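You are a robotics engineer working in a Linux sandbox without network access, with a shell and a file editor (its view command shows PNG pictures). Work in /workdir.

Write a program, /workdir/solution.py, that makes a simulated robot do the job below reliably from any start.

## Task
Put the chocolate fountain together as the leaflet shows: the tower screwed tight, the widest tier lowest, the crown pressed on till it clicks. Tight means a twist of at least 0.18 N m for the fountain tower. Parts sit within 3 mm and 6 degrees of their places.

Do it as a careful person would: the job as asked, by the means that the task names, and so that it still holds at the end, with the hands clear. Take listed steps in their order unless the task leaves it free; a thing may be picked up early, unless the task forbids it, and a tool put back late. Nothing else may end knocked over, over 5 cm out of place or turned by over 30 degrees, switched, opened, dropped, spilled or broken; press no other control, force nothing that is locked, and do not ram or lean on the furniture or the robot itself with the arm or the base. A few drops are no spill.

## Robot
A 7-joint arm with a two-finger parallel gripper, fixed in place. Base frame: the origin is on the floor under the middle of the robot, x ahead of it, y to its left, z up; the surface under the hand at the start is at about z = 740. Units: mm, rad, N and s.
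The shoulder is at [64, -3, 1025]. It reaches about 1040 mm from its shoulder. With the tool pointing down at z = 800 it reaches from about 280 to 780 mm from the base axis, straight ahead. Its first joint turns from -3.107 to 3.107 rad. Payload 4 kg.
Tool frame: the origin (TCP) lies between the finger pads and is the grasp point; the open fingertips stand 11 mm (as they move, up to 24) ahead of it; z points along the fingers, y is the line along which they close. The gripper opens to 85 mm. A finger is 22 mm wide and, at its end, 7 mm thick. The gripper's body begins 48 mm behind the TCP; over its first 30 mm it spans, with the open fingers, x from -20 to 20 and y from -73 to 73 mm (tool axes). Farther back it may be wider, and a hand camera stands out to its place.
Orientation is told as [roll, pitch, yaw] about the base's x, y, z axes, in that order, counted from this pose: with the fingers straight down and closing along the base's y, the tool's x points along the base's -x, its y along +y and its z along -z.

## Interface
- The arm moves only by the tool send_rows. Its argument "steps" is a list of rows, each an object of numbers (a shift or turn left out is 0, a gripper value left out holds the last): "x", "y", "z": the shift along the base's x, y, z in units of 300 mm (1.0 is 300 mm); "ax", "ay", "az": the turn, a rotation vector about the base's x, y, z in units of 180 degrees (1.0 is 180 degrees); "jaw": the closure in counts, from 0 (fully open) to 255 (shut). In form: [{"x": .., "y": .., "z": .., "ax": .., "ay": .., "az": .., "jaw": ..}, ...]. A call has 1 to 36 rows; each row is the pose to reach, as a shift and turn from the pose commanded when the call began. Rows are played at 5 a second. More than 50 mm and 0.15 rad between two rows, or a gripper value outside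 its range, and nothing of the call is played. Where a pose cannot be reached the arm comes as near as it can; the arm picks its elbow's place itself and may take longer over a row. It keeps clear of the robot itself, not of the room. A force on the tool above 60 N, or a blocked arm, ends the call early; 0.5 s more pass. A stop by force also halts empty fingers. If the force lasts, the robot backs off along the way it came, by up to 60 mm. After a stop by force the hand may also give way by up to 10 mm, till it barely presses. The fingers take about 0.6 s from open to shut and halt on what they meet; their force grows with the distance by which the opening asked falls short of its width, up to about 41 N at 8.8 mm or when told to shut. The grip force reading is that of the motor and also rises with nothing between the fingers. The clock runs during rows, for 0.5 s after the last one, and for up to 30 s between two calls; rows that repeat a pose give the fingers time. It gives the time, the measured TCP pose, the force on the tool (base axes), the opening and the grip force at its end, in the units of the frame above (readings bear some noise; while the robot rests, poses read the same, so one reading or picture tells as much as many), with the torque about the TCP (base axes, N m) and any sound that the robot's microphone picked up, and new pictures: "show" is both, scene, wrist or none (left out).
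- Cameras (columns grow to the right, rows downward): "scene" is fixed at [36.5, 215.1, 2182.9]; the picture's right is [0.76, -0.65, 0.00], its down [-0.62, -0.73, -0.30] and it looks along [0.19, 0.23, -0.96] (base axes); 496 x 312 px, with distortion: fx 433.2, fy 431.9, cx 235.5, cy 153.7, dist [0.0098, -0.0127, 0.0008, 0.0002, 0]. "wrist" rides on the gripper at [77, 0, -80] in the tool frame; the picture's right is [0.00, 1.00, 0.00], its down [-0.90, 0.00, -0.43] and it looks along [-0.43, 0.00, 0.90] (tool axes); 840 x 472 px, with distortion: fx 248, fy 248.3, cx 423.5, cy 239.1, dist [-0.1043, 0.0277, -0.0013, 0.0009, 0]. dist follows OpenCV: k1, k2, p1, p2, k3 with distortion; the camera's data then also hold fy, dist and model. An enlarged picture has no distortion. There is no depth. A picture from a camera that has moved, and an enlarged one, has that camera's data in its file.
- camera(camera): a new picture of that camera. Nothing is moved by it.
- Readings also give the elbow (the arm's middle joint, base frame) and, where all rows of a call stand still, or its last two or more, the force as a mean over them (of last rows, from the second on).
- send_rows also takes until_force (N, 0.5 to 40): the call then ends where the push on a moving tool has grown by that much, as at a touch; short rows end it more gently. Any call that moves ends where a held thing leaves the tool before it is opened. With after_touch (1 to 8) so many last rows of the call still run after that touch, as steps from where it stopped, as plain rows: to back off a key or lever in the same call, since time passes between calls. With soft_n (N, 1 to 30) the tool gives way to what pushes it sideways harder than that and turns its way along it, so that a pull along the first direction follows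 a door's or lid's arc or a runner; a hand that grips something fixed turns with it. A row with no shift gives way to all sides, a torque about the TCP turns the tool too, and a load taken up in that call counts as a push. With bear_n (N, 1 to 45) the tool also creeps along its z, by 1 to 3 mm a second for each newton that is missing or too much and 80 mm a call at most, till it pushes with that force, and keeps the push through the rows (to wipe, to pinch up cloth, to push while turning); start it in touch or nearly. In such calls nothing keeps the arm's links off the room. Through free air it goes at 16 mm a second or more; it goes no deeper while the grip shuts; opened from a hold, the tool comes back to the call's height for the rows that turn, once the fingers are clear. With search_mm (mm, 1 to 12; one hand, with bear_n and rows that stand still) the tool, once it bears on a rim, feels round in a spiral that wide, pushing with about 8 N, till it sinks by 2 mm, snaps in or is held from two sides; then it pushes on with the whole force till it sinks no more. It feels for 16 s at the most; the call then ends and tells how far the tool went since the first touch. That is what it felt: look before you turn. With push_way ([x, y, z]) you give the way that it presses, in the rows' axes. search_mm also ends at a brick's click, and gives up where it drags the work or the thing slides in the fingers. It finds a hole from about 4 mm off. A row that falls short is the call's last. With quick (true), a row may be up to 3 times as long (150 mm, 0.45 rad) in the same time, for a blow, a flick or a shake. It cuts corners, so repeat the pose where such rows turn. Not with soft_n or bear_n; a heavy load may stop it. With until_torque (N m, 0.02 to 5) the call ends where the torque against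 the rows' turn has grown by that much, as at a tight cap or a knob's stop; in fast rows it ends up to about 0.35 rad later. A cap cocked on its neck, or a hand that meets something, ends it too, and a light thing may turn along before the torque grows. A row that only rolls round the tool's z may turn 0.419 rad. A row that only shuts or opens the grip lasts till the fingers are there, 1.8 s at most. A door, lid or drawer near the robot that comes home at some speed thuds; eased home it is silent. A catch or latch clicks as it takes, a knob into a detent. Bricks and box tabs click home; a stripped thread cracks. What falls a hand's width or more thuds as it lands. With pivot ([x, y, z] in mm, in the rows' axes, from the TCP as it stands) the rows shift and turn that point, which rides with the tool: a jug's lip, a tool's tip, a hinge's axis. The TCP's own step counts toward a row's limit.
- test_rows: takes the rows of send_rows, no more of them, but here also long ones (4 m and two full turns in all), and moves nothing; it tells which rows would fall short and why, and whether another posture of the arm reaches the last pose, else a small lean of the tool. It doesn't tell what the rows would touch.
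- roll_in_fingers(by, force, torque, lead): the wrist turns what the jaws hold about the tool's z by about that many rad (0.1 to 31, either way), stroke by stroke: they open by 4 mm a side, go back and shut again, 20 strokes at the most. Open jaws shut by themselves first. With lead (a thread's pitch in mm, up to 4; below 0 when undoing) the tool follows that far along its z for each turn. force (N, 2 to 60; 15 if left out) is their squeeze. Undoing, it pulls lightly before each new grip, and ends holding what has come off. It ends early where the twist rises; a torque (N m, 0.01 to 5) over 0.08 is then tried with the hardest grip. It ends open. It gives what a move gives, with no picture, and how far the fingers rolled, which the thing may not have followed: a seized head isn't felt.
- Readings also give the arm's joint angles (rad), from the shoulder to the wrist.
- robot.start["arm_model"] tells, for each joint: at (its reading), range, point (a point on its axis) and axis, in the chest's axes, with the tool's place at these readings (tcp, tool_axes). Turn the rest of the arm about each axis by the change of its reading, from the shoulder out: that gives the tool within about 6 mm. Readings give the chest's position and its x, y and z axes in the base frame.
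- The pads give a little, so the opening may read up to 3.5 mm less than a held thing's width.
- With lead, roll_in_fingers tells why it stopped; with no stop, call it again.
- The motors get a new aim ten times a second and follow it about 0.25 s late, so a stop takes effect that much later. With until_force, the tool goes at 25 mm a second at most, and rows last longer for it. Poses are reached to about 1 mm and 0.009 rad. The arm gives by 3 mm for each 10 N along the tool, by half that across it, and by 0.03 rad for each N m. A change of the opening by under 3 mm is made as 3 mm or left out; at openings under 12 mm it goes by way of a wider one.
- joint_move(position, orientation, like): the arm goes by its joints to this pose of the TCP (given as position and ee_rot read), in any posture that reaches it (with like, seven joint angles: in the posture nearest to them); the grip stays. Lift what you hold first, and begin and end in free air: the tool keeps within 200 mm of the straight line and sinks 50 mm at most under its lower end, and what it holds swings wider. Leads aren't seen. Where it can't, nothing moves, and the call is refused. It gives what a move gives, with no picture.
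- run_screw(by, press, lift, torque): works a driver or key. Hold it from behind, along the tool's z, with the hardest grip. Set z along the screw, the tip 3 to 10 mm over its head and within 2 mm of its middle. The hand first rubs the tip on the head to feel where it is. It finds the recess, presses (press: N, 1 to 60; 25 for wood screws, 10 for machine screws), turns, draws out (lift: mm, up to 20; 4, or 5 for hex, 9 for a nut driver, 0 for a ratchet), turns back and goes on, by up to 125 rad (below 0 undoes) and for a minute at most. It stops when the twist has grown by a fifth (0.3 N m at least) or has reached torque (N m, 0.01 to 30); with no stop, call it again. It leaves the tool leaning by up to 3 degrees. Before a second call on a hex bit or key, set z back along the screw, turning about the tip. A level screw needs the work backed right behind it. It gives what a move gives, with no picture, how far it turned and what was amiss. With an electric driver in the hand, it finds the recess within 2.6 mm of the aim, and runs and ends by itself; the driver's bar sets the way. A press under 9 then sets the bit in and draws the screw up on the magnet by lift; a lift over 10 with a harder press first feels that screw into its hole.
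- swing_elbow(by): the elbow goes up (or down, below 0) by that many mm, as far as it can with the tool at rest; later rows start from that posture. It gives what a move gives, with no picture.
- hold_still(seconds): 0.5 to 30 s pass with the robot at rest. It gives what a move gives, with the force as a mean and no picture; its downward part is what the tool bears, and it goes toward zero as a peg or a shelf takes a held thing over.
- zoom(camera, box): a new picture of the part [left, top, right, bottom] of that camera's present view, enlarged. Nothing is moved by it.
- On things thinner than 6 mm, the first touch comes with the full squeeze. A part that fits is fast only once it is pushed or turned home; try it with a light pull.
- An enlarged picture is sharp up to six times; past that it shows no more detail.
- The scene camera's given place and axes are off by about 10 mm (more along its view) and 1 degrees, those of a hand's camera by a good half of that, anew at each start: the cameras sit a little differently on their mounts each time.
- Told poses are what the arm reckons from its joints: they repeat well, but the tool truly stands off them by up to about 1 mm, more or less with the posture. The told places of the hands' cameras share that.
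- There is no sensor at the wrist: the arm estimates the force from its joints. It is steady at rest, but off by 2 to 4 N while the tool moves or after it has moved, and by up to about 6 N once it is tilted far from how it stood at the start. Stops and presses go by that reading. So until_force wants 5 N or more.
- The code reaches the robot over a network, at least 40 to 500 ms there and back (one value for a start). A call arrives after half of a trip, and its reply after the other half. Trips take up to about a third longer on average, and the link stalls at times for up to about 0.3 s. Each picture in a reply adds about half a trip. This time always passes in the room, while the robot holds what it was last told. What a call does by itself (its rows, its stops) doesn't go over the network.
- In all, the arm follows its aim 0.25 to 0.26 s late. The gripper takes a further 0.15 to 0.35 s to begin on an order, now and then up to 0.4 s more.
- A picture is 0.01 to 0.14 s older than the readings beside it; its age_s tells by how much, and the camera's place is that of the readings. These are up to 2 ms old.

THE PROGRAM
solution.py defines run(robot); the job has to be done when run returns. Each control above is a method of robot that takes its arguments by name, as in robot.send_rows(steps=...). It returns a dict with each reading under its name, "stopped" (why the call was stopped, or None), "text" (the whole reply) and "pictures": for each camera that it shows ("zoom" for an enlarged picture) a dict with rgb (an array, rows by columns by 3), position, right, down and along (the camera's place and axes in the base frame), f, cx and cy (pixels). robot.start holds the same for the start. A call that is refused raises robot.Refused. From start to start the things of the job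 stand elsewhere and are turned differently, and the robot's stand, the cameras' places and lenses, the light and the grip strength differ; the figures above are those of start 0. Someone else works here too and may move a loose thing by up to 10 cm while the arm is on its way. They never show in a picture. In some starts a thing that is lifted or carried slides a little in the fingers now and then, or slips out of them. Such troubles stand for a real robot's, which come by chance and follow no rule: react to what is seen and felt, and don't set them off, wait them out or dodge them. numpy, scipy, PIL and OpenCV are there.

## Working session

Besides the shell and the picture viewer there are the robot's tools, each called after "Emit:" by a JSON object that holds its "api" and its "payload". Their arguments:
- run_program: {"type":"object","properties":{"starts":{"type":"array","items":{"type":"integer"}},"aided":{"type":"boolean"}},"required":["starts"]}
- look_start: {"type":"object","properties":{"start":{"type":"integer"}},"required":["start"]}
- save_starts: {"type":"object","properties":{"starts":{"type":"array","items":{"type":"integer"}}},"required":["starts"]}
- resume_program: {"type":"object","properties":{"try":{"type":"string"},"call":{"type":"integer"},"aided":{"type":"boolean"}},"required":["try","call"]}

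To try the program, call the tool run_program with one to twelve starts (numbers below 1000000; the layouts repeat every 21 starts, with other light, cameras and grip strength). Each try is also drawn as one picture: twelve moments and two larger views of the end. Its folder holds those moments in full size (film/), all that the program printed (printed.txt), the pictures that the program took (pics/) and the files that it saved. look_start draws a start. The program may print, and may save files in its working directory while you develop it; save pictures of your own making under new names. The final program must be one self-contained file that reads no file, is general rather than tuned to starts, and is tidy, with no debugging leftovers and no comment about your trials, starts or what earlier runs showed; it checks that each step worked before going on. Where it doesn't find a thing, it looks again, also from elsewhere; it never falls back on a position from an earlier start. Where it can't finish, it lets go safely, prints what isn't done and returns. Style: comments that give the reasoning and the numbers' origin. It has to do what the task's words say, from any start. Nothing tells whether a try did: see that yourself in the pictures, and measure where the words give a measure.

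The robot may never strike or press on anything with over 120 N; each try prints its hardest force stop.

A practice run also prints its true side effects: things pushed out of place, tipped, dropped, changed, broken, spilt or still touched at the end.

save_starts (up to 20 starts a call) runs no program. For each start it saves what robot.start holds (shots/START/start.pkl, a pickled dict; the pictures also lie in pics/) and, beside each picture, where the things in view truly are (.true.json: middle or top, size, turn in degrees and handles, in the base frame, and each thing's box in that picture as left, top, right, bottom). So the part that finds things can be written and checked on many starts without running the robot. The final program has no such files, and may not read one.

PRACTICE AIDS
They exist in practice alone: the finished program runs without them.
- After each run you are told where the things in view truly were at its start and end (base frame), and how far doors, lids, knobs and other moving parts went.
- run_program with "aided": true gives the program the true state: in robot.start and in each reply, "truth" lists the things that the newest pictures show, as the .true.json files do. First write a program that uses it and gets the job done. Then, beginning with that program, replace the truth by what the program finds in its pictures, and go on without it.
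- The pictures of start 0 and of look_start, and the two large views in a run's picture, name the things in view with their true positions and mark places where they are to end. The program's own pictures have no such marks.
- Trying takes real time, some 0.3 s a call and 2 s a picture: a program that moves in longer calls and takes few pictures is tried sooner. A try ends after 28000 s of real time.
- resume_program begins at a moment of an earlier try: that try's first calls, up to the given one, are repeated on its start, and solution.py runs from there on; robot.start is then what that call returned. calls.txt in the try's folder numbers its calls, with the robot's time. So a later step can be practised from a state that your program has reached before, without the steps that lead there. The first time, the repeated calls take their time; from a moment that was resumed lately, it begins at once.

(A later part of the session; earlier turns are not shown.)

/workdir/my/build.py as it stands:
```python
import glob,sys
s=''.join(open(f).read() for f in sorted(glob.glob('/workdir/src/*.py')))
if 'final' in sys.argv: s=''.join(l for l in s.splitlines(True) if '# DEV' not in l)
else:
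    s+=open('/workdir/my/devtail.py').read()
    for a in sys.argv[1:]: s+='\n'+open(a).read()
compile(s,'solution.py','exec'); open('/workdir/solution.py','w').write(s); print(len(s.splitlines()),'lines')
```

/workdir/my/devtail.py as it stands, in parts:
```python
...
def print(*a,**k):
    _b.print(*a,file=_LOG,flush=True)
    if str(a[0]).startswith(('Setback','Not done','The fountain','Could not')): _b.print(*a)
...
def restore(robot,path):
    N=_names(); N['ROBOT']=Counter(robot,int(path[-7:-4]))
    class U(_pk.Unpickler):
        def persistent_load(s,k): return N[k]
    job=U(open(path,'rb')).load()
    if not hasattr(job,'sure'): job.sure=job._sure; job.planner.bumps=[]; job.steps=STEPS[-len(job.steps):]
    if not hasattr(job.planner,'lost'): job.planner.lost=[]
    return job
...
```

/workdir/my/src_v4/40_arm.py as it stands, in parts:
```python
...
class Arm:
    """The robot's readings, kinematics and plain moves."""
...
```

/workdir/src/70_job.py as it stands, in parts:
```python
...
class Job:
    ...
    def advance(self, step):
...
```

Emit:
{"api": "run_program", "payload": {"starts": [21,22,23,24,25,26,27,28,29,30,31,32], "aided": true}}

```text
start 21: the program ran to its end; ended at 792 s after 448 calls; force stops 0; side effects: none; picture: runs/032_start21/film.png
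truly, at the start (base frame, mm): fountain motor middle [261.0, 524.0, 806.0], turned -45.0 degrees; fountain bowl middle [114.0, 788.0, 773.0], turned -45.0 degrees; sealing ring middle [263.0, 719.0, 763.0], turned -45.0 degrees; spiral auger middle [523.0, 456.0, 853.0], turned -45.0 degrees; widest tier middle [85.0, 596.0, 770.0], turned -45.0 degrees; spacer sleeve middle [226.0, 380.0, 763.0], turned 138.0 degrees; wide tier middle [329.0, 345.0, 769.0], turned -45.0 degrees; spacer sleeve middle [611.0, 320.0, 763.0], turned -144.0 degrees; narrow tier middle [-34.0, 688.0, 768.0], turned -45.0 degrees; spacer sleeve middle [543.0, 357.0, 763.0], turned -42.0 degrees; narrowest tier middle [411.0, 243.0, 767.0], turned -45.0 degrees; fountain tower middle [429.0, 514.0, 772.0], turned -118.0 degrees; fountain crown middle [496.0, 197.0, 766.0], turned -34.0 degrees; fountain board middle [275.0, 539.0, 766.0], turned -45.0 degrees
truly, at the end (base frame, mm): fountain motor middle [261.0, 524.0, 806.0], turned -45.0 degrees; fountain bowl middle [261.0, 525.0, 858.0], turned -24.0 degrees; sealing ring middle [274.0, 556.0, 852.0], turned -31.0 degrees; spiral auger middle [523.0, 456.0, 853.0], turned -45.0 degrees; widest tier middle [85.0, 596.0, 770.0], turned -45.0 degrees; spacer sleeve middle [226.0, 380.0, 763.0], turned 138.0 degrees; wide tier middle [329.0, 345.0, 769.0], turned -45.0 degrees; spacer sleeve middle [611.0, 320.0, 763.0], turned -144.0 degrees; narrow tier middle [-34.0, 688.0, 768.0], turned -45.0 degrees; spacer sleeve middle [543.0, 357.0, 763.0], turned -42.0 degrees; narrowest tier middle [411.0, 243.0, 767.0], turned -45.0 degrees; fountain tower middle [424.0, 516.0, 772.0], turned 159.0 degrees; fountain crown middle [496.0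, 197.0, 766.0], turned -34.0 degrees; fountain board middle [275.0, 539.0, 766.0], turned -45.0 degrees
Setback: practice drop of the sealing ring.
Setback: the sealing ring is not to be seen.
Setback: the sealing ring is not to be seen.
Setback: the sealing ring is not to be seen.
Setback: the sealing ring is not to be seen.
Setback: the sealing ring is not to be seen.
Setback: the sealing ring is not to be seen.
Setback: the sealing ring is not to be seen.
Setback: the sealing ring is not to be seen.
Setback: the sealing ring is not to be seen.
Setback: the sealing ring is not to be seen.
Setback: the sealing ring is not to be seen.
Not done: sealing ring, tower, auger, widest tier, spacer sleeve, wide tier, spacer sleeve, narrow tier, spacer sleeve, narrowest tier, crown

start 22: the program ran to its end; ended at 810 s after 451 calls; force stops 0; side effects: none; picture: runs/032_start22/film.png
truly, at the start (base frame, mm): fountain motor middle [221.0, 472.0, 806.0], turned 143.0 degrees; fountain bowl middle [125.0, 779.0, 773.0], turned -45.0 degrees; sealing ring middle [273.0, 708.0, 763.0], turned -45.0 degrees; spiral auger middle [530.0, 441.0, 853.0], turned -45.0 degrees; widest tier middle [95.0, 587.0, 770.0], turned -45.0 degrees; spacer sleeve middle [370.0, 505.0, 763.0], turned 128.0 degrees; wide tier middle [338.0, 267.0, 769.0], turned -56.0 degrees; spacer sleeve middle [569.0, 230.0, 758.0], turned -20.0 degrees; narrow tier middle [-51.0, 684.0, 768.0], turned -133.0 degrees; spacer sleeve middle [592.0, 423.0, 763.0], turned 151.0 degrees; narrowest tier middle [463.0, 204.0, 767.0], turned 152.0 degrees; fountain tower middle [454.0, 448.0, 772.0], turned -63.0 degrees; fountain crown middle [680.0, 359.0, 762.0], turned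 36.0 degrees; fountain board middle [283.0, 527.0, 766.0], turned -45.0 degrees
truly, at the end (base frame, mm): fountain motor middle [221.0, 472.0, 806.0], turned 143.0 degrees; fountain bowl middle [221.0, 473.0, 858.0], turned -8.0 degrees; sealing ring middle [242.0, 508.0, 844.0], turned -22.0 degrees; spiral auger middle [530.0, 441.0, 853.0], turned -45.0 degrees; widest tier middle [95.0, 587.0, 770.0], turned -45.0 degrees; spacer sleeve middle [367.0, 504.0, 763.0], turned 129.0 degrees; wide tier middle [338.0, 267.0, 769.0], turned -56.0 degrees; spacer sleeve middle [569.0, 230.0, 758.0], turned -20.0 degrees; narrow tier middle [-51.0, 684.0, 768.0], turned -133.0 degrees; spacer sleeve middle [592.0, 423.0, 763.0], turned 151.0 degrees; narrowest tier middle [463.0, 204.0, 767.0], turned 152.0 degrees; fountain tower middle [447.0, 444.0, 772.0], turned -148.0 degrees; fountain crown middle [680.0, 359.0, 762.0], turned 37.0 degrees; fountain board middle [283.0, 527.0, 766.0], turned -45.0 degrees
Setback: practice drop of the sealing ring.
Setback: the sealing ring is not to be seen.
Setback: the sealing ring is not to be seen.
Setback: the sealing ring is not to be seen.
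Setback: the sealing ring is not to be seen.
Setback: the sealing ring is not to be seen.
Setback: the sealing ring is not to be seen.
Setback: the sealing ring is not to be seen.
Setback: the sealing ring is not to be seen.
Setback: the sealing ring is not to be seen.
Setback: the sealing ring is not to be seen.
Setback: the sealing ring is not to be seen.
Not done: sealing ring, tower, auger, widest tier, spacer sleeve, wide tier, spacer sleeve, narrow tier, spacer sleeve, narrowest tier, crown

start 23: the program ran to its end; ended at 680 s after 342 calls; force stops 0; side effects: none; picture: runs/032_start23/film.png
truly, at the start (base frame, mm): fountain motor middle [291.0, 476.0, 806.0], turned -131.0 degrees; fountain bowl middle [164.0, 754.0, 773.0], turned -45.0 degrees; sealing ring middle [313.0, 683.0, 763.0], turned -45.0 degrees; spiral auger middle [570.0, 418.0, 853.0], turned -45.0 degrees; widest tier middle [134.0, 562.0, 770.0], turned -45.0 degrees; spacer sleeve middle [462.0, 144.0, 763.0], turned -138.0 degrees; wide tier middle [582.0, 224.0, 769.0], turned 59.0 degrees; spacer sleeve middle [688.0, 396.0, 758.0], turned -171.0 degrees; narrow tier middle [-51.0, 679.0, 766.0], turned -40.0 degrees; spacer sleeve middle [440.0, 540.0, 763.0], turned -79.0 degrees; narrowest tier middle [708.0, 293.0, 763.0], turned 53.0 degrees; fountain tower middle [360.0, 587.0, 772.0], turned -176.0 degrees; fountain crown middle [413.0, 277.0, 766.0], turned -179.0 degrees; fountain board middle [323.0, 503.0, 766.0], turned -45.0 degrees
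truly, at the end (base frame, mm): fountain motor middle [291.0, 476.0, 806.0], turned -131.0 degrees; fountain bowl middle [291.0, 476.0, 858.0], turned -54.0 degrees; sealing ring middle [218.0, 669.0, 755.0], turned -75.0 degrees; spiral auger middle [570.0, 418.0, 853.0], turned -45.0 degrees; widest tier middle [134.0, 562.0, 770.0], turned -45.0 degrees; spacer sleeve middle [462.0, 144.0, 763.0], turned -138.0 degrees; wide tier middle [582.0, 224.0, 769.0], turned 59.0 degrees; spacer sleeve middle [688.0, 396.0, 758.0], turned -171.0 degrees; narrow tier middle [-52.0, 678.0, 766.0], turned -40.0 degrees; spacer sleeve middle [441.0, 534.0, 763.0], turned -77.0 degrees; narrowest tier middle [708.0, 293.0, 763.0], turned 53.0 degrees; fountain tower middle [361.0, 573.0, 772.0], turned -90.0 degrees; fountain crown middle [413.0, 277.0, 766.0], turned -179.0 degrees; fountain board middle [323.0, 503.0, 766.0], turned -45.0 degrees
Setback: practice drop of the sealing ring.
Setback: the sealing ring is not in the fingers.
Setback: the sealing ring is not in the fingers.
Setback: the sealing ring is not in the fingers.
Setback: the sealing ring is not in the fingers.
Setback: the sealing ring is not in the fingers.
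Setback: the sealing ring is not in the fingers.
Setback: the sealing ring is no longer where it was.
Setback: the sealing ring is not in the fingers.
Setback: the sealing ring is not in the fingers.
Setback: the sealing ring is not in the fingers.
Setback: the sealing ring is not in the fingers.
Not done: sealing ring, tower, auger, widest tier, spacer sleeve, wide tier, spacer sleeve, narrow tier, spacer sleeve, narrowest tier, crown

start 24: the program ran to its end; ended at 727 s after 378 calls; force stops 0; side effects: none; picture: runs/032_start24/film.png
truly, at the start (base frame, mm): fountain motor middle [283.0, 304.0, 806.0], turned 136.0 degrees; fountain bowl middle [199.0, 646.0, 773.0], turned -45.0 degrees; sealing ring middle [347.0, 575.0, 763.0], turned -45.0 degrees; spiral auger middle [605.0, 310.0, 853.0], turned -45.0 degrees; widest tier middle [169.0, 453.0, 770.0], turned -45.0 degrees; spacer sleeve middle [698.0, 150.0, 758.0], turned 98.0 degrees; wide tier middle [460.0, 250.0, 769.0], turned -126.0 degrees; spacer sleeve middle [405.0, 407.0, 763.0], turned 2.0 degrees; narrow tier middle [50.0, 547.0, 768.0], turned -45.0 degrees; spacer sleeve middle [758.0, 241.0, 758.0], turned 34.0 degrees; narrowest tier middle [535.0, 120.0, 767.0], turned 141.0 degrees; fountain tower middle [332.0, 442.0, 772.0], turned -157.0 degrees; fountain crown middle [629.0, 192.0, 766.0], turned 129.0 degrees; fountain board middle [358.0, 395.0, 766.0], turned -45.0 degrees
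truly, at the end (base frame, mm): fountain motor middle [283.0, 304.0, 806.0], turned 136.0 degrees; fountain bowl middle [283.0, 305.0, 858.0], turned -89.0 degrees; sealing ring middle [295.0, 557.0, 755.0], turned -44.0 degrees; spiral auger middle [605.0, 310.0, 853.0], turned -45.0 degrees; widest tier middle [154.0, 447.0, 770.0], turned -43.0 degrees; spacer sleeve middle [698.0, 150.0, 758.0], turned 98.0 degrees; wide tier middle [460.0, 250.0, 769.0], turned -126.0 degrees; spacer sleeve middle [406.0, 404.0, 763.0], turned 2.0 degrees; narrow tier middle [50.0, 547.0, 768.0], turned -45.0 degrees; spacer sleeve middle [758.0, 241.0, 758.0], turned 34.0 degrees; narrowest tier middle [535.0, 120.0, 767.0], turned 141.0 degrees; fountain tower middle [338.0, 428.0, 771.0], turned -71.0 degrees; fountain crown middle [629.0, 192.0, 766.0], turned 129.0 degrees; fountain board middle [358.0, 395.0, 766.0], turned -45.0 degrees
Setback: practice drop of the bowl.
Setback: practice drop of the sealing ring.
Setback: the sealing ring is not in the fingers.
Setback: the sealing ring is not in the fingers.
Setback: the sealing ring is not in the fingers.
Setback: the sealing ring is not in the fingers.
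Setback: the sealing ring is not in the fingers.
Setback: the sealing ring is not in the fingers.
Setback: the sealing ring is not in the fingers.
Setback: the sealing ring is not in the fingers.
Setback: the sealing ring is not in the fingers.
Setback: the sealing ring is not in the fingers.
Setback: the sealing ring is not in the fingers.
Not done: sealing ring, tower, auger, widest tier, spacer sleeve, wide tier, spacer sleeve, narrow tier, spacer sleeve, narrowest tier, crown

start 25: the program ran to its end; ended at 1035 s after 432 calls; force stops 0; side effects: none; picture: runs/032_start25/film.png
truly, at the start (base frame, mm): fountain motor middle [420.0, 306.0, 806.0], turned -44.0 degrees; fountain bowl middle [270.0, 568.0, 773.0], turned -44.0 degrees; sealing ring middle [420.0, 500.0, 763.0], turned -44.0 degrees; spiral auger middle [683.0, 240.0, 853.0], turned -44.0 degrees; widest tier middle [189.0, 391.0, 770.0], turned -129.0 degrees; spacer sleeve middle [772.0, 222.0, 763.0], turned 86.0 degrees; wide tier middle [468.0, 102.0, 769.0], turned 31.0 degrees; spacer sleeve middle [346.0, 199.0, 763.0], turned 62.0 degrees; narrow tier middle [53.0, 474.0, 765.0], turned 41.0 degrees; spacer sleeve middle [678.0, 10.0, 763.0], turned 150.0 degrees; narrowest tier middle [574.0, 26.0, 767.0], turned -44.0 degrees; fountain tower middle [575.0, 214.0, 772.0], turned 82.0 degrees; fountain crown middle [735.0, 101.0, 766.0], turned -178.0 degrees
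truly, at the end (base frame, mm): fountain motor middle [420.0, 306.0, 806.0], turned -44.0 degrees; fountain bowl middle [304.0, 283.0, 812.0], turned -14.0 degrees; sealing ring middle [420.0, 500.0, 763.0], turned -44.0 degrees; spiral auger middle [683.0, 240.0, 853.0], turned -44.0 degrees; widest tier middle [189.0, 391.0, 770.0], turned -129.0 degrees; spacer sleeve middle [772.0, 222.0, 763.0], turned 86.0 degrees; wide tier middle [468.0, 102.0, 769.0], turned 31.0 degrees; spacer sleeve middle [346.0, 199.0, 763.0], turned 62.0 degrees; narrow tier middle [53.0, 474.0, 765.0], turned 41.0 degrees; spacer sleeve middle [678.0, 10.0, 763.0], turned 150.0 degrees; narrowest tier middle [574.0, 26.0, 767.0], turned -44.0 degrees; fountain tower middle [564.0, 216.0, 772.0], turned 168.0 degrees; fountain crown middle [735.0, 101.0, 766.0], turned -178.0 degrees; fountain board middle [434.0, 320.0, 766.0], turned -44.0 degrees
Setback: practice drop of the bowl.
Setback: the bowl is not to be seen.
Setback: the bowl is not to be seen.
Setback: the bowl is not to be seen.
Setback: the bowl is not to be seen.
Setback: the bowl is not to be seen.
Setback: the bowl is not to be seen.
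Setback: the bowl is not to be seen.
Setback: the bowl is not to be seen.
Setback: the bowl is not to be seen.
Setback: the bowl is not to be seen.
Setback: the bowl is not to be seen.
Not done: bowl, sealing ring, tower, auger, widest tier, spacer sleeve, wide tier, spacer sleeve, narrow tier, spacer sleeve, narrowest tier, crown

start 26: the program ran to its end; ended at 1265 s after 503 calls; force stops 0; side effects: none; picture: runs/032_start26/film.png
truly, at the start (base frame, mm): fountain motor middle [241.0, 421.0, 806.0], turned -45.0 degrees; fountain bowl middle [96.0, 686.0, 773.0], turned -45.0 degrees; sealing ring middle [244.0, 615.0, 763.0], turned -45.0 degrees; spiral auger middle [502.0, 350.0, 853.0], turned -45.0 degrees; widest tier middle [66.0, 494.0, 770.0], turned -45.0 degrees; spacer sleeve middle [396.0, 529.0, 763.0], turned -146.0 degrees; wide tier middle [332.0, 210.0, 769.0], turned -73.0 degrees; spacer sleeve middle [169.0, 321.0, 763.0], turned -152.0 degrees; narrow tier middle [-96.0, 627.0, 768.0], turned -63.0 degrees; spacer sleeve middle [551.0, 191.0, 763.0], turned -51.0 degrees; narrowest tier middle [416.0, 96.0, 767.0], turned -112.0 degrees; fountain tower middle [189.0, 559.0, 772.0], turned -7.0 degrees; fountain crown middle [593.0, 326.0, 766.0], turned 31.0 degrees
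truly, at the end (base frame, mm): fountain motor middle [241.0, 421.0, 806.0], turned -45.0 degrees; fountain bowl middle [241.0, 420.0, 858.0], turned -15.0 degrees; sealing ring middle [241.0, 420.0, 844.0], turned -56.0 degrees; spiral auger middle [502.0, 350.0, 853.0], turned -45.0 degrees; widest tier middle [66.0, 494.0, 770.0], turned -45.0 degrees; spacer sleeve middle [396.0, 529.0, 763.0], turned -146.0 degrees; wide tier middle [332.0, 210.0, 769.0], turned -73.0 degrees; spacer sleeve middle [169.0, 321.0, 763.0], turned -152.0 degrees; narrow tier middle [-96.0, 627.0, 768.0], turned -63.0 degrees; spacer sleeve middle [551.0, 191.0, 763.0], turned -51.0 degrees; narrowest tier middle [416.0, 96.0, 767.0], turned -112.0 degrees; fountain tower middle [193.0, 460.0, 888.0], turned 3.0 degrees; fountain crown middle [593.0, 326.0, 766.0], turned 31.0 degrees; fountain board middle [255.0, 435.0, 766.0], turned -45.0 degrees
Setback: practice drop of the tower.
Setback: the tower is not to be seen.
Setback: the tower is not to be seen.
Setback: the tower is not to be seen.
Setback: the tower is not to be seen.
Setback: the tower is not to be seen.
Setback: the tower is not to be seen.
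Setback: the tower is not to be seen.
Setback: the tower is not to be seen.
Setback: the tower is not to be seen.
Setback: the tower is not to be seen.
Setback: the tower is not to be seen.
Not done: tower, auger, widest tier, spacer sleeve, wide tier, spacer sleeve, narrow tier, spacer sleeve, narrowest tier, crown

start 27: the program ran to its end; ended at 671 s after 354 calls; force stops 0; side effects: none; picture: runs/032_start27/film.png
truly, at the start (base frame, mm): fountain motor middle [282.0, 509.0, 806.0], turned -46.0 degrees; fountain bowl middle [140.0, 776.0, 773.0], turned -46.0 degrees; sealing ring middle [288.0, 704.0, 763.0], turned -46.0 degrees; spiral auger middle [543.0, 435.0, 853.0], turned -46.0 degrees; widest tier middle [108.0, 584.0, 770.0], turned -46.0 degrees; spacer sleeve middle [591.0, 483.0, 758.0], turned -7.0 degrees; wide tier middle [347.0, 328.0, 769.0], turned -46.0 degrees; spacer sleeve middle [516.0, 164.0, 759.0], turned -62.0 degrees; narrow tier middle [-19.0, 720.0, 768.0], turned -133.0 degrees; spacer sleeve middle [610.0, 314.0, 763.0], turned -145.0 degrees; narrowest tier middle [401.0, 185.0, 767.0], turned -133.0 degrees; fountain tower middle [511.0, 540.0, 769.0], turned 20.0 degrees; fountain crown middle [636.0, 413.0, 766.0], turned -75.0 degrees
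truly, at the end (base frame, mm): fountain motor middle [282.0, 509.0, 806.0], turned -46.0 degrees; fountain bowl middle [282.0, 509.0, 858.0], turned -28.0 degrees; sealing ring middle [296.0, 664.0, 755.0], turned -61.0 degrees; spiral auger middle [543.0, 435.0, 853.0], turned -46.0 degrees; widest tier middle [108.0, 584.0, 770.0], turned -46.0 degrees; spacer sleeve middle [591.0, 483.0, 758.0], turned -7.0 degrees; wide tier middle [347.0, 328.0, 769.0], turned -46.0 degrees; spacer sleeve middle [516.0, 164.0, 759.0], turned -62.0 degrees; narrow tier middle [-19.0, 720.0, 768.0], turned -133.0 degrees; spacer sleeve middle [610.0, 314.0, 763.0], turned -145.0 degrees; narrowest tier middle [401.0, 185.0, 767.0], turned -133.0 degrees; fountain tower middle [512.0, 536.0, 769.0], turned -57.0 degrees; fountain crown middle [636.0, 413.0, 766.0], turned -75.0 degrees; fountain board middle [296.0, 523.0, 766.0], turned -46.0 degrees
Setback: practice drop of the sealing ring.
Setback: the sealing ring is not in the fingers.
Setback: the sealing ring is not in the fingers.
Setback: the sealing ring is not in the fingers.
Setback: the sealing ring is not in the fingers.
Setback: the sealing ring is not in the fingers.
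Setback: the sealing ring is not in the fingers.
Setback: the sealing ring is not in the fingers.
Setback: the sealing ring is not in the fingers.
Setback: the sealing ring is not in the fingers.
Setback: the sealing ring is not in the fingers.
Setback: the sealing ring is not in the fingers.
Not done: sealing ring, tower, auger, widest tier, spacer sleeve, wide tier, spacer sleeve, narrow tier, spacer sleeve, narrowest tier, crown

start 28: the program ran to its end; ended at 754 s after 375 calls; force stops 0; side effects: none; picture: runs/032_start28/film.png
truly, at the start (base frame, mm): fountain motor middle [221.0, 425.0, 806.0], turned -45.0 degrees; fountain bowl middle [77.0, 691.0, 773.0], turned -45.0 degrees; sealing ring middle [226.0, 619.0, 763.0], turned -45.0 degrees; spiral auger middle [483.0, 353.0, 853.0], turned -45.0 degrees; widest tier middle [47.0, 498.0, 770.0], turned -45.0 degrees; spacer sleeve middle [391.0, 318.0, 763.0], turned -75.0 degrees; wide tier middle [292.0, 228.0, 769.0], turned 145.0 degrees; spacer sleeve middle [375.0, 458.0, 763.0], turned 71.0 degrees; narrow tier middle [-122.0, 647.0, 768.0], turned -135.0 degrees; spacer sleeve middle [578.0, 194.0, 758.0], turned 177.0 degrees; narrowest tier middle [411.0, 139.0, 767.0], turned 103.0 degrees; fountain tower middle [542.0, 377.0, 768.0], turned 155.0 degrees; fountain crown middle [630.0, 271.0, 762.0], turned 69.0 degrees; fountain board middle [236.0, 439.0, 766.0], turned -45.0 degrees
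truly, at the end (base frame, mm): fountain motor middle [221.0, 425.0, 806.0], turned -45.0 degrees; fountain bowl middle [222.0, 425.0, 858.0], turned -11.0 degrees; sealing ring middle [336.0, 539.0, 755.0], turned -12.0 degrees; spiral auger middle [483.0, 354.0, 853.0], turned -45.0 degrees; widest tier middle [47.0, 498.0, 770.0], turned -45.0 degrees; spacer sleeve middle [391.0, 318.0, 763.0], turned -75.0 degrees; wide tier middle [292.0, 228.0, 769.0], turned 145.0 degrees; spacer sleeve middle [375.0, 458.0, 763.0], turned 71.0 degrees; narrow tier middle [-122.0, 647.0, 768.0], turned -135.0 degrees; spacer sleeve middle [578.0, 194.0, 758.0], turned 177.0 degrees; narrowest tier middle [411.0, 139.0, 767.0], turned 103.0 degrees; fountain tower middle [542.0, 377.0, 768.0], turned 155.0 degrees; fountain crown middle [630.0, 271.0, 762.0], turned 69.0 degrees; fountain board middle [236.0, 439.0, 766.0], turned -45.0 degrees
Setback: practice drop of the bowl.
Setback: practice drop of the sealing ring.
Setback: the sealing ring is not in the fingers.
Setback: the sealing ring is not in the fingers.
Setback: the sealing ring is not in the fingers.
Setback: the sealing ring is not in the fingers.
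Setback: the sealing ring is not in the fingers.
Setback: the sealing ring is not in the fingers.
Setback: the sealing ring is not in the fingers.
Setback: the sealing ring is not in the fingers.
Setback: the sealing ring is not in the fingers.
Setback: the sealing ring is not in the fingers.
Setback: the sealing ring is not in the fingers.
Not done: sealing ring, tower, auger, widest tier, spacer sleeve, wide tier, spacer sleeve, narrow tier, spacer sleeve, narrowest tier, crown

start 29: the program ran to its end; ended at 673 s after 370 calls; force stops 0; side effects: none; picture: runs/032_start29/film.png
truly, at the start (base frame, mm): fountain motor middle [308.0, 487.0, 806.0], turned -45.0 degrees; fountain bowl middle [163.0, 752.0, 773.0], turned -45.0 degrees; sealing ring middle [312.0, 681.0, 763.0], turned -45.0 degrees; spiral auger middle [570.0, 416.0, 853.0], turned -45.0 degrees; widest tier middle [134.0, 559.0, 770.0], turned -45.0 degrees; spacer sleeve middle [525.0, 442.0, 763.0], turned -138.0 degrees; wide tier middle [413.0, 242.0, 769.0], turned -23.0 degrees; spacer sleeve middle [612.0, 474.0, 758.0], turned 117.0 degrees; narrow tier middle [-51.0, 705.0, 766.0], turned -12.0 degrees; spacer sleeve middle [593.0, 233.0, 763.0], turned 42.0 degrees; narrowest tier middle [502.0, 113.0, 764.0], turned 54.0 degrees; fountain tower middle [734.0, 303.0, 760.0], turned -50.0 degrees; fountain crown middle [497.0, 527.0, 766.0], turned 178.0 degrees; fountain board middle [322.0, 501.0, 766.0], turned -45.0 degrees
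truly, at the end (base frame, mm): fountain motor middle [308.0, 486.0, 806.0], turned -45.0 degrees; fountain bowl middle [309.0, 486.0, 858.0], turned -15.0 degrees; sealing ring middle [355.0, 618.0, 755.0], turned -59.0 degrees; spiral auger middle [570.0, 416.0, 853.0], turned -45.0 degrees; widest tier middle [134.0, 559.0, 770.0], turned -45.0 degrees; spacer sleeve middle [525.0, 442.0, 763.0], turned -138.0 degrees; wide tier middle [413.0, 242.0, 769.0], turned -23.0 degrees; spacer sleeve middle [612.0, 474.0, 758.0], turned 117.0 degrees; narrow tier middle [-51.0, 705.0, 766.0], turned -12.0 degrees; spacer sleeve middle [593.0, 233.0, 763.0], turned 42.0 degrees; narrowest tier middle [502.0, 113.0, 764.0], turned 54.0 degrees; fountain tower middle [734.0, 303.0, 760.0], turned -50.0 degrees; fountain crown middle [497.0, 527.0, 766.0], turned 178.0 degrees; fountain board middle [322.0, 501.0, 766.0], turned -45.0 degrees
Setback: practice drop of the sealing ring.
Setback: the sealing ring is not in the fingers.
Setback: the sealing ring is not in the fingers.
Setback: the sealing ring is not in the fingers.
Setback: the sealing ring is not in the fingers.
Setback: the sealing ring is not in the fingers.
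Setback: the sealing ring is not in the fingers.
Setback: the sealing ring is not in the fingers.
Setback: the sealing ring is not in the fingers.
Setback: the sealing ring is not in the fingers.
Setback: the sealing ring is not in the fingers.
Setback: the sealing ring is not in the fingers.
Not done: sealing ring, tower, auger, widest tier, spacer sleeve, wide tier, spacer sleeve, narrow tier, spacer sleeve, narrowest tier, crown

start 30: the program ran to its end; ended at 1603 s after 829 calls; force stops 0; side effects: none; picture: runs/032_start30/film.png
truly, at the start (base frame, mm): fountain motor middle [560.0, 195.0, 806.0], turned -91.0 degrees; fountain bowl middle [650.0, 484.0, 773.0], turned -91.0 degrees; sealing ring middle [702.0, 328.0, 763.0], turned -91.0 degrees; spiral auger middle [690.0, -42.0, 853.0], turned -91.0 degrees; widest tier middle [491.0, 372.0, 770.0], turned -91.0 degrees; spacer sleeve middle [727.0, 144.0, 763.0], turned 90.0 degrees; wide tier middle [476.0, 22.0, 769.0], turned -91.0 degrees; spacer sleeve middle [668.0, -218.0, 759.0], turned 141.0 degrees; narrow tier middle [476.0, 522.0, 768.0], turned -91.0 degrees; spacer sleeve middle [514.0, -84.0, 763.0], turned 43.0 degrees; narrowest tier middle [559.0, -217.0, 764.0], turned 38.0 degrees; fountain tower middle [725.0, 19.0, 848.0], turned -65.0 degrees; fountain crown middle [642.0, 24.0, 766.0], turned 14.0 degrees
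truly, at the end (base frame, mm): fountain motor middle [560.0, 195.0, 806.0], turned -91.0 degrees; fountain bowl middle [560.0, 196.0, 858.0], turned -71.0 degrees; spiral auger middle [561.0, 194.0, 961.0], turned -41.0 degrees; widest tier middle [559.0, 196.0, 887.0], turned -103.0 degrees; spacer sleeve middle [559.0, 195.0, 996.0], turned 89.0 degrees; wide tier middle [560.0, 196.0, 928.0], turned -61.0 degrees; narrow tier middle [561.0, 195.0, 969.0], turned -124.0 degrees; narrowest tier middle [665.0, 6.0, 784.0], turned 55.0 degrees; fountain tower middle [560.0, 195.0, 943.0], turned -94.0 degrees; fountain crown middle [642.0, 25.0, 766.0], turned 14.0 degrees; fountain board middle [580.0, 195.0, 766.0], turned -91.0 degrees
Setback: practice drop of the tower.
Setback: practice drop of the widest tier.
Setback: practice drop of the narrow tier.
Setback: practice drop of the narrowest tier.
Setback: the narrowest tier is not to be seen.
Setback: the narrowest tier is not to be seen.
Setback: the narrowest tier is not to be seen.
Setback: the narrowest tier is not to be seen.
Setback: the narrowest tier is not to be seen.
Setback: the narrowest tier is not to be seen.
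Setback: the narrowest tier is not to be seen.
Setback: the narrowest tier is not to be seen.
Setback: the narrowest tier is not to be seen.
Setback: the narrowest tier is not to be seen.
Setback: the narrowest tier is not to be seen.
Not done: narrowest tier, crown

start 31: the program ran to its end; ended at 1017 s after 454 calls; force stops 0; side effects: none; picture: runs/032_start31/film.png
truly, at the start (base frame, mm): fountain motor middle [237.0, 487.0, 806.0], turned -45.0 degrees; fountain bowl middle [92.0, 752.0, 773.0], turned -45.0 degrees; sealing ring middle [241.0, 681.0, 763.0], turned -45.0 degrees; spiral auger middle [499.0, 416.0, 853.0], turned -45.0 degrees; widest tier middle [63.0, 559.0, 770.0], turned -45.0 degrees; spacer sleeve middle [363.0, 554.0, 763.0], turned 26.0 degrees; wide tier middle [555.0, 252.0, 769.0], turned -158.0 degrees; spacer sleeve middle [385.0, 439.0, 763.0], turned -103.0 degrees; narrow tier middle [-74.0, 636.0, 768.0], turned 45.0 degrees; spacer sleeve middle [484.0, 153.0, 759.0], turned -44.0 degrees; narrowest tier middle [386.0, 204.0, 767.0], turned -45.0 degrees; fountain tower middle [460.0, 359.0, 772.0], turned 72.0 degrees; fountain crown middle [625.0, 397.0, 760.0], turned 28.0 degrees
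truly, at the end (base frame, mm): fountain motor middle [237.0, 487.0, 806.0], turned -45.0 degrees; fountain bowl middle [216.0, 594.0, 817.0], turned -25.0 degrees; sealing ring middle [241.0, 683.0, 764.0], turned -45.0 degrees; spiral auger middle [499.0, 416.0, 853.0], turned -45.0 degrees; widest tier middle [63.0, 559.0, 770.0], turned -45.0 degrees; spacer sleeve middle [363.0, 554.0, 763.0], turned 26.0 degrees; wide tier middle [555.0, 252.0, 769.0], turned -158.0 degrees; spacer sleeve middle [385.0, 439.0, 763.0], turned -103.0 degrees; narrow tier middle [-74.0, 636.0, 768.0], turned 45.0 degrees; spacer sleeve middle [484.0, 153.0, 759.0], turned -44.0 degrees; narrowest tier middle [386.0, 204.0, 767.0], turned -45.0 degrees; fountain tower middle [460.0, 359.0, 772.0], turned 72.0 degrees; fountain crown middle [625.0, 397.0, 760.0], turned 28.0 degrees; fountain board middle [252.0, 501.0, 766.0], turned -45.0 degrees
Setback: practice drop of the bowl.
Setback: the bowl is not to be seen.
Setback: the bowl is not to be seen.
Setback: the bowl is not to be seen.
Setback: the bowl is not to be seen.
Setback: the bowl is not to be seen.
Setback: the bowl is not to be seen.
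Setback: the bowl is not to be seen.
Setback: the bowl is not to be seen.
Setback: the bowl is not to be seen.
Setback: the bowl is not to be seen.
Setback: the bowl is not to be seen.
Not done: bowl, sealing ring, tower, auger, widest tier, spacer sleeve, wide tier, spacer sleeve, narrow tier, spacer sleeve, narrowest tier, crown

start 32: the program ran to its end; ended at 755 s after 351 calls; force stops 0; side effects: none; picture: runs/032_start32/film.png
truly, at the start (base frame, mm): fountain motor middle [346.0, 365.0, 806.0], turned -45.0 degrees; fountain bowl middle [201.0, 630.0, 773.0], turned -45.0 degrees; sealing ring middle [349.0, 560.0, 763.0], turned -45.0 degrees; spiral auger middle [608.0, 295.0, 853.0], turned -45.0 degrees; widest tier middle [143.0, 419.0, 770.0], turned 48.0 degrees; spacer sleeve middle [652.0, 154.0, 763.0], turned 123.0 degrees; wide tier middle [414.0, 185.0, 769.0], turned -45.0 degrees; spacer sleeve middle [232.0, 291.0, 763.0], turned 152.0 degrees; narrow tier middle [-7.0, 563.0, 768.0], turned -73.0 degrees; spacer sleeve middle [543.0, 23.0, 763.0], turned -103.0 degrees; narrowest tier middle [495.0, 83.0, 767.0], turned -45.0 degrees; fountain tower middle [422.0, 501.0, 772.0], turned 116.0 degrees; fountain crown middle [754.0, 239.0, 763.0], turned 31.0 degrees
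truly, at the end (base frame, mm): fountain motor middle [347.0, 365.0, 806.0], turned -46.0 degrees; fountain bowl middle [346.0, 365.0, 858.0], turned -34.0 degrees; sealing ring middle [346.0, 365.0, 844.0], turned -54.0 degrees; spiral auger middle [417.0, 291.0, 763.0], turned -76.0 degrees; widest tier middle [143.0, 419.0, 770.0], turned 48.0 degrees; spacer sleeve middle [652.0, 154.0, 763.0], turned 123.0 degrees; wide tier middle [424.0, 188.0, 769.0], turned -42.0 degrees; spacer sleeve middle [232.0, 291.0, 763.0], turned 152.0 degrees; narrow tier middle [-7.0, 563.0, 768.0], turned -73.0 degrees; spacer sleeve middle [543.0, 23.0, 763.0], turned -103.0 degrees; narrowest tier middle [495.0, 83.0, 767.0], turned -45.0 degrees; fountain tower middle [347.0, 365.0, 943.0], turned -66.0 degrees; fountain crown middle [754.0, 240.0, 763.0], turned 31.0 degrees; fountain board middle [360.0, 379.0, 766.0], turned -45.0 degrees
Setback: practice drop of the tower.
Setback: practice drop of the auger.
Not done: auger, widest tier, spacer sleeve, wide tier, spacer sleeve, narrow tier, spacer sleeve, narrowest tier, crown
```

```bash
cd /workdir; grep -h -A1 "^DROP" runs/032_*/log.txt | grep -v "^--" | cut -c1-150; grep -h LANDED runs/032_*/log.txt | cut -c1-150; awk '/^DROP seal/{p=1} p' runs/032_start23/log.txt | grep -v "dbg\|TRUTH fountain mo" | head -40 | cut -c1-170
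```

```text
DROP sealing ring at [269.66 547.42 939.01] frac 0.76 motor [261.35 524.43 752.  ]
LANDED sealing ring [274.0, 556.0, 852.0] [839.0, 866.0] tilt 22
DROP sealing ring at [231.48 492.08 908.71] frac 0.86 motor [222.09 473.29 752.  ]
LANDED sealing ring [242.0, 508.0, 844.0] [841.0, 847.0] tilt 0
DROP sealing ring at [316.26 662.71 835.28] frac 0.05 motor [291.61 477.77 752.  ]
LANDED sealing ring [314.0, 663.0, 763.0] [749.0, 777.0] tilt 20
DROP bowl at [245.47 480.2  932.47] frac 0.39 motor [281.92 304.81 752.  ]
LANDED fountain bowl [261.0, 500.0, 778.0] [748.0, 807.0] tilt 4
DROP sealing ring at [329.63 445.57 936.52] frac 0.41 motor [281.84 304.39 752.  ]
  NOTE 221.6 thud None [327.1 434.3 949.1] 58.5
DROP bowl at [420.75 306.97 903.84] frac 0.93 motor [420.88 306.   752.  ]
LANDED fountain bowl [304.0, 283.0, 812.0] [713.0, 912.0] tilt 43
DROP tower at [220.69 457.61 980.56] frac 0.82 motor [240.4 421.2 752. ]
LANDED fountain tower [193.0, 460.0, 888.0] [831.0, 946.0] tilt 74
DROP sealing ring at [301.85 643.65 915.5 ] frac 0.19 motor [282.39 508.11 752.  ]
  NOTE 149.5 thud None [303.9 626.3 953.6] 58.5
DROP bowl at [ 93.44 681.59 874.3 ] frac 0.1 motor [221.79 425.53 752.  ]
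LANDED fountain bowl [97.0, 687.0, 773.0] [752.0, 794.0] tilt 0
DROP sealing ring at [ 263.48  494.98 1004.32] frac 0.47 motor [221.96 425.38 752.  ]
  NOTE 229.6 thud, thud None [ 263.3  488.5 1010. ] 57.7
DROP sealing ring at [322.72 592.23 959.02] frac 0.3 motor [308.08 485.2  752.  ]
  NOTE 166.2 thud None [321.1 573.9 996. ] 57.7
DROP tower at [ 574.34  181.2  1000.02] frac 0.87 motor [559.21 195.   752.  ]
LANDED fountain tower [773.0, 19.0, 767.0] [735.0, 799.0] tilt 88
DROP widest tier at [ 498.08  387.85 1066.09] frac 0.48 motor [558.48 195.34 752.  ]
  NOTE 557.1 thud None [ 486.6  388.8 1113.4] 55.2
DROP narrow tier at [ 557.91  196.65 1100.52] frac 0.94 motor [558.86 195.84 752.  ]
LANDED narrow tier [561.0, 195.0, 969.0] [953.0, 985.0] tilt 0
DROP narrowest tier at [ 630.21   42.57 1031.63] frac 0.45 motor [559.93 194.31 752.  ]
  NOTE 967.7 thud None [ 619.1   69.1 1077.4] 55.2
DROP bowl at [222.1  538.23 904.56] frac 0.8 motor [237.32 486.79 752.  ]
LANDED fountain bowl [216.0, 594.0, 817.0] [705.0, 929.0] tilt 53
DROP tower at [ 342.07  369.61 1133.01] frac 0.82 motor [346.07 365.16 752.  ]
  NOTE 224.6 thud None [ 354.3  356.3 1154.9] 44.9
DROP auger at [ 506.05  307.63 1065.24] frac 0.27 motor [345.4  364.39 752.  ]
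  NOTE 406.0 thud None [ 485.   304.4 1191.4] 24.8
LANDED sealing ring [274.0, 556.0, 852.0] [839.0, 866.0] tilt 22
LANDED sealing ring [242.0, 508.0, 844.0] [841.0, 847.0] tilt 0
LANDED sealing ring [314.0, 663.0, 763.0] [749.0, 777.0] tilt 20
LANDED fountain bowl [261.0, 500.0, 778.0] [748.0, 807.0] tilt 4
LANDED sealing ring [322.0, 484.0, 755.0] [752.0, 758.0] tilt 0
LANDED fountain bowl [304.0, 283.0, 812.0] [713.0, 912.0] tilt 43
LANDED fountain tower [193.0, 460.0, 888.0] [831.0, 946.0] tilt 74
LANDED sealing ring [303.0, 670.0, 759.0] [751.0, 768.0] tilt 11
LANDED fountain bowl [97.0, 687.0, 773.0] [752.0, 794.0] tilt 0
LANDED sealing ring [282.0, 519.0, 755.0] [752.0, 758.0] tilt 180
LANDED sealing ring [353.0, 622.0, 755.0] [752.0, 758.0] tilt 0
LANDED fountain tower [773.0, 19.0, 767.0] [735.0, 799.0] tilt 88
LANDED widest tier [504.0, 395.0, 770.0] [752.0, 788.0] tilt 0
LANDED narrow tier [561.0, 195.0, 969.0] [953.0, 985.0] tilt 0
LANDED narrowest tier [665.0, 6.0, 784.0] [750.0, 817.0] tilt 33
LANDED fountain bowl [216.0, 594.0, 817.0] [705.0, 929.0] tilt 53
LANDED fountain tower [346.0, 365.0, 952.0] [856.0, 1049.0] tilt 0
LANDED spiral auger [417.0, 291.0, 763.0] [748.0, 778.0] tilt 90
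DROP sealing ring at [316.26 662.71 835.28] frac 0.05 motor [291.61 477.77 752.  ]
LANDED sealing ring [314.0, 663.0, 763.0] [749.0, 777.0] tilt 20
Setback: practice drop of the sealing ring.
  TRUTH sealing ring [314.0, 663.0, 763.0] [749.0, 777.0] tilt 20 yaw -45.0
== checkpoint 81 sealing ring t=168 real 207
stack 0.66 0.83 [-1.27 -0.4  -1.  ]
  found sealing ring foot [313.  665.8 759.2] tilt 14.2 az -95 0.8
  found tower foot [457.5 578.6 777.3] tilt 92.5 az -177 0.81
missing []
== checkpoint 94 sealing ring t=189 real 236
grip sealing ring True 1.55 tilt -15.0 [ 2.71  0.   20.18] open 66
  seen sealing ring foot [313.4 665.9 759.6] tilt 19.3 az -87 moved [ 0.48 -0.17  0.34] 0.95 0.9 1.0
  seen sealing ring foot [313.3 666.  759.8] tilt 19.5 az -87 moved [-0.07  0.1   0.24] 0.96 0.92 1.0
  gap 36.4 32.2 [0.8, -0.3, 3.0]
Setback: the sealing ring is not in the fingers.
  TRUTH sealing ring [314.0, 663.0, 763.0] [748.0, 778.0] tilt 21 yaw -45.0
== checkpoint 104 sealing ring t=218 real 254
stack 0.67 0.84 [ 0.07 -0.02 -1.  ]
  found sealing ring foot [313.4 665.8 759.3] tilt 14.3 az -92 0.79
missing []
== checkpoint 118 sealing ring t=242 real 279
grip sealing ring True 6.46 tilt -15.0 [ 2.71  0.   20.18] open 66
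  seen sealing ring foot [313.7 665.8 759.5] tilt 19.3 az -85 moved [ 0.39 -0.2   0.16] 0.96 0.92 1.0
  seen sealing ring foot [313.7 666.  759.6] tilt 19.4 az -85 moved [0.03 0.17 0.05] 0.97 0.93 1.0
  gap 37.1 30.6 [0.4, -0.3, 3.4]
Setback: the sealing ring is not in the fingers.
  TRUTH sealing ring [314.0, 664.0, 763.0] [748.0, 778.0] tilt 21 yaw -44.0
== checkpoint 128 sealing ring t=265 real 297
stack 0.67 0.84 [-0.19  0.06 -0.96]
  found sealing ring foot [313.7 665.9 759.2] tilt 14.7 az -90 0.79
missing []
== checkpoint 142 sealing ring t=289 real 320
grip sealing ring True 11.3 tilt -15.0 [ 2.71  0.   20.18] open 66
  seen sealing ring foot [313.9 665.9 759.7] tilt 19.3 az -85 moved [ 0.33 -0.15  0.4 ] 0.97 0.93 1.0
  seen sealing ring foot [313.9 666.2 759.8] tilt 19.4 az -85 moved [0.04 0.22 0.17] 0.97 0.94 1.0
  gap 37.1 30.4 [0.9, 1.4, 1.2]
Setback: the sealing ring is not in the fingers.
  TRUTH sealing ring [315.0, 664.0, 763.0] [749.0, 777.0] tilt 20 yaw -45.0
== checkpoint 152 sealing ring t=312 real 341
stack 0.66 0.85 [ 0.27 -0.1  -0.79]
```

```bash
cd /workdir; awk '/^DROP auger/{p=1} p' runs/032_start32/log.txt | grep -v "dbg\|TRUTH fountain mo" | head -50 | cut -c1-170
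```

```text
DROP auger at [ 506.05  307.63 1065.24] frac 0.27 motor [345.4  364.39 752.  ]
  NOTE 406.0 thud None [ 485.   304.4 1191.4] 24.8
LANDED spiral auger [417.0, 291.0, 763.0] [748.0, 778.0] tilt 90
Setback: practice drop of the auger.
  TRUTH spiral auger [417.0, 291.0, 763.0] [748.0, 778.0] tilt 90 yaw -76.0
== checkpoint 170 auger t=410 real 473
stack 0.57 0.78 [ 0.62  0.31 -0.22]
  found auger foot [515.2 314.5 762.8] tilt 88.1 az -166 0.7
missing []
== checkpoint 181 auger t=427 real 501
grip wide tier False 0.86 tilt 0.0 [ 0.    0.   42.12] open 62.4
  seen wide tier foot [413.9 183.8 751.9] tilt 0.3 az -68 moved [ 0.07 -0.41 -0.58] 0.86 0.78 1.0
  seen wide tier foot [413.8 183.7 751.9] tilt 0.4 az -61 moved [-0.07 -0.03 -0.01] 0.85 0.73 1.0
  gap 42.8 21.8 [-1.0, -1.0, 1.0]
  lifted [ 0.82  1.37 35.92]
  held [ 0.09 -0.35 -0.85] [-0.09 -0.07 -0.  ] y 0.06 0.0 0.88 0.83
  held [ 0. -0. -0.] [ 0. -0. -0.] y 0.06 0.0 0.85 0.75
  touch stopped in row 14: the force on the tool [0.25 0.18 6.64] [0.0, 1.3, 0.0] [-0.23, 0.02, -0.04]
  down stopped in row 14: the force o [0.25 0.18 0.64]
== checkpoint 198 auger t=468 real 543
grip wide tier False 0.35 tilt 0.0 [ 0.    0.   42.12] open 62.4
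  seen wide tier foot [424.2 187.  752.1] tilt 0.3 az -57 moved [-0.2  -0.83  0.1 ] 0.85 0.75 1.0
  seen wide tier foot [424.3 187.3 751.9] tilt 0.4 az -58 moved [ 0.11  0.28 -0.19] 0.84 0.68 1.0
  gap 43.5 21.8 [-0.2, -1.4, 0.6]
  lifted [-0.97  0.12 36.88]
  held [-0.25 -0.05 -0.77] [-0.1  -0.06  0.  ] y 0.07 -0.0 0.86 0.81
  held [ 0. -0. -0.] [ 0. -0.  0.] y 0.07 -0.0 0.85 0.78
  touch stopped in row 13: the force on the tool [0.21 0.25 6.69] [-1.5, -0.4, 1.5] [0.11, -0.1, -0.02]
  down stopped in row 13: the force o [0.21 0.25 0.69]
== checkpoint 213 auger t=496 real 581
grip wide tier False 0.34 tilt 0.0 [ 0.    0.   42.12] open 62.4
  seen wide tier foot [424.3 187.4 751.7] tilt 0.3 az -61 moved [-0.03 -0.5  -0.26] 0.84 0.72 1.0
  seen wide tier foot [424.3 187.5 751.8] tilt 0.4 az -56 moved [0.01 0.04 0.08] 0.83 0.67 1.0
  gap 43.5 22.1 [-1.2, 0.2, 1.1]
  lifted [-0.09  0.2  36.48]
  held [-0.3  -0.76 -1.17] [ 0.12 -0.18 -0.  ] y 0.04 0.0 0.88 0.86
  held [-0. -0. -0.] [ 0. -0. -0.] y 0.04 0.0 0.85 0.76
  touch stopped in row 12: the force on the tool [-0.08  0.5   6.8 ] [-1.9, -0.1, 1.2] [0.07, -0.21, 0.08]
  down stopped in row 12: the force o [-0.08  0.5   0.8 ]
== checkpoint 228 auger t=524 real 623
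grip wide tier False 0.34 tilt 0.0 [ 0.    0.   42.12] open 62.4
  seen wide tier foot [424.  187.7 752.1] tilt 0.3 az -66 moved [-0.03 -0.45  0.14] 0.85 0.75 1.0
  seen wide tier foot [424.1 187.9 752. ] tilt 0.4 az -61 moved [ 0.09  0.11 -0.16] 0.83 0.68 1.0
  gap 43.5 21.8 [1.3, 0.3, -0.1]
  lifted [ 0.02 -0.28 36.12]
  held [-0.46 -0.4  -0.66] [-0.05 -0.12  0.  ] y 0.09 -0.0 0.87 0.84
  held [-0. -0. -0.] [ 0. -0.  0.] y 0.09 -0.0 0.86 0.78
  touch stopped in row 13: the force on the tool [-0.08  0.74  6.84] [-0.4, 0.8, -0.8] [-0.05, 0.0, 0.1]
  down stopped in row 13: the force o [-0.08  0.74  0.84]
== checkpoint 243 auger t=553 real 670
```

```bash
cd /workdir; for s in 24 27 29; do awk '/^DROP seal/{p=1} p' runs/032_start$s/log.txt | grep "grip\|seen\|gap\|touch\|lifted\|NOTE\|TRUTH seal" | head -16 | cut -c1-150; echo; done
```

```text
  NOTE 221.6 thud None [327.1 434.3 949.1] 58.5
  TRUTH sealing ring [322.0, 484.0, 755.0] [752.0, 758.0] tilt 0 yaw -39.0
grip sealing ring True 2.33 tilt 0.0 [ 0.    0.   23.26] open 66
  seen sealing ring foot [321.4 484.9 751.8] tilt 0.1 az -72 moved [-0.08 -0.38 -0.61] 0.99 0.99 0.83
  seen sealing ring foot [321.3 485.  751.8] tilt 0.2 az -65 moved [-0.13  0.16 -0.07] 0.99 0.99 0.84
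  gap 36.1 32.0 [0.4, -0.6, 2.3]
  TRUTH sealing ring [323.0, 485.0, 755.0] [752.0, 758.0] tilt 0 yaw -40.0
grip sealing ring True 7.4 tilt 0.0 [ 0.    0.   23.26] open 66
  seen sealing ring foot [321.9 485.9 751.7] tilt 0.0 az -109 moved [ 0.26 -0.08 -0.7 ] 0.99 0.99 0.85
  seen sealing ring foot [321.8 485.9 751.8] tilt 0.1 az -34 moved [-0.12  0.01  0.04] 0.99 0.99 0.85
  gap 36.4 32.7 [0.9, -1.2, 2.9]
  TRUTH sealing ring [323.0, 485.0, 755.0] [752.0, 758.0] tilt 0 yaw -41.0
grip sealing ring True 12.37 tilt 0.0 [ 0.    0.   23.26] open 66
  seen sealing ring foot [321.9 486.2 751.9] tilt 0.1 az -63 moved [ 0.09 -0.14 -0.67] 0.99 1.0 0.84
  seen sealing ring foot [321.7 486.3 752. ] tilt 0.2 az -53 moved [-0.19  0.16  0.09] 0.55 0.57 0.85
  gap 0.0 27.3 [0.6, -0.4, 0.3]

  NOTE 149.5 thud None [303.9 626.3 953.6] 58.5
  TRUTH sealing ring [303.0, 670.0, 759.0] [751.0, 768.0] tilt 11 yaw -50.0
grip sealing ring True 2.56 tilt 45.0 [-11.71   0.    21.77] open 66
  seen sealing ring foot [302.6 670.  755.1] tilt 9.1 az -78 moved [-0.51 -0.24 -2.06] 0.98 1.0 1.0
  seen sealing ring foot [302.4 670.  755.3] tilt 9.8 az -73 moved [-0.13  0.01  0.18] 0.98 1.0 1.0
  gap 36.3 34.2 [-1.8, 3.8, 2.8]
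  TRUTH sealing ring [303.0, 671.0, 759.0] [750.0, 768.0] tilt 12 yaw -49.0
grip sealing ring True 8.36 tilt 15.0 [-4.06  0.   25.2 ] open 66
  seen sealing ring foot [303.  670.4 755.6] tilt 11.0 az -73 moved [-1.26 -0.48  0.36] 0.97 0.99 1.0
  seen sealing ring foot [303.  670.6 755.5] tilt 11.3 az -66 moved [ 0.03  0.22 -0.06] 0.98 0.99 1.0
  gap 35.7 33.3 [-0.4, 0.6, 1.6]
  TRUTH sealing ring [304.0, 670.0, 759.0] [752.0, 767.0] tilt 11 yaw -51.0
grip sealing ring True 13.41 tilt -15.0 [ 4.06  0.   25.2 ] open 66
  seen sealing ring foot [304.  669.5 756.2] tilt 10.6 az -67 moved [-0.76 -1.15  0.71] 0.95 0.89 1.0
  seen sealing ring foot [304.1 669.5 756.4] tilt 10.8 az -66 moved [ 0.03 -0.01  0.26] 0.95 0.9 1.0
  gap 36.0 32.9 [0.1, 0.7, 1.9]

  NOTE 166.2 thud None [321.1 573.9 996. ] 57.7
  TRUTH sealing ring [353.0, 622.0, 755.0] [752.0, 758.0] tilt 0 yaw -53.0
grip sealing ring True 5.0 tilt 0.0 [ 0.    0.   23.26] open 66
  seen sealing ring foot [351.8 620.1 752.4] tilt 0.3 az 21 moved [-0.13 -1.42 -0.04] 0.99 0.98 1.0
  seen sealing ring foot [351.8 620.  752.8] tilt 0.2 az 12 moved [-0.02 -0.07  0.41] 0.98 0.98 1.0
  gap 38.5 24.5 [-1.0, 1.3, 2.6]
  TRUTH sealing ring [353.0, 621.0, 755.0] [752.0, 758.0] tilt 0 yaw -52.0
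grip sealing ring True 9.74 tilt 0.0 [ 0.    0.   23.26] open 66
  seen sealing ring foot [352.3 619.8 752.1] tilt 0.2 az 26 moved [-0.12 -1.7  -0.17] 0.98 0.98 1.0
  seen sealing ring foot [352.1 619.7 752.5] tilt 0.2 az 17 moved [-0.18 -0.04  0.45] 0.98 0.98 1.0
  gap 37.1 25.2 [-1.9, 0.9, 2.8]
  TRUTH sealing ring [354.0, 621.0, 755.0] [752.0, 758.0] tilt 0 yaw -50.0
grip sealing ring True 15.13 tilt 0.0 [ 0.    0.   23.26] open 66
  seen sealing ring foot [352.5 619.  752.2] tilt 0.2 az 24 moved [-0.01 -1.56 -0.26] 0.98 0.99 1.0
  seen sealing ring foot [352.7 619.3 752.6] tilt 0.2 az 7 moved [0.13 0.27 0.39] 0.97 0.97 1.0
  gap 37.1 26.6 [-2.2, -0.3, 2.4]
```

```bash
cd /workdir; grep "checkpoint" runs/032_start24/log.txt | head -8; cat > my/x5.py <<'EOF'
def run(robot):
    job=restore(robot,open('/workdir/my/resume.txt').read().strip())
    arm=job.arm; sg=Arm.set_gap
    def set_gap(self,gap):
        if gap==0:
            for g in (46,):
                sg(self,50); sg(self,44.5); print('Setback: asked',44.5,'gap',self.gap,self.reply['grip_force'])
            return
        sg(self,gap)
    Arm.set_gap=set_gap
    mh=Job.measure_held
    def m(self,*a):
        print('Setback: gap',arm.gap,arm.reply['grip_force']); return mh(self,*a)
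    Job.measure_held=m
    job.advance(job.steps[0])
    print('Setback: left',len(job.steps))
EOF

```

```text
== checkpoint 0 bowl t=0 real 0
== checkpoint 45 bowl t=92 real 137
== checkpoint 61 bowl t=138 real 175
== checkpoint 72 bowl t=154 real 198
== checkpoint 100 sealing ring t=202 real 251
== checkpoint 116 sealing ring t=226 real 271
== checkpoint 128 sealing ring t=246 real 295
== checkpoint 137 sealing ring t=264 real 309
```

```bash
cd /workdir; echo /workdir/runs/032_start24/state_128.pkl > my/resume.txt; python3 my/build.py my/x5.py
```

```text
1939 lines
```

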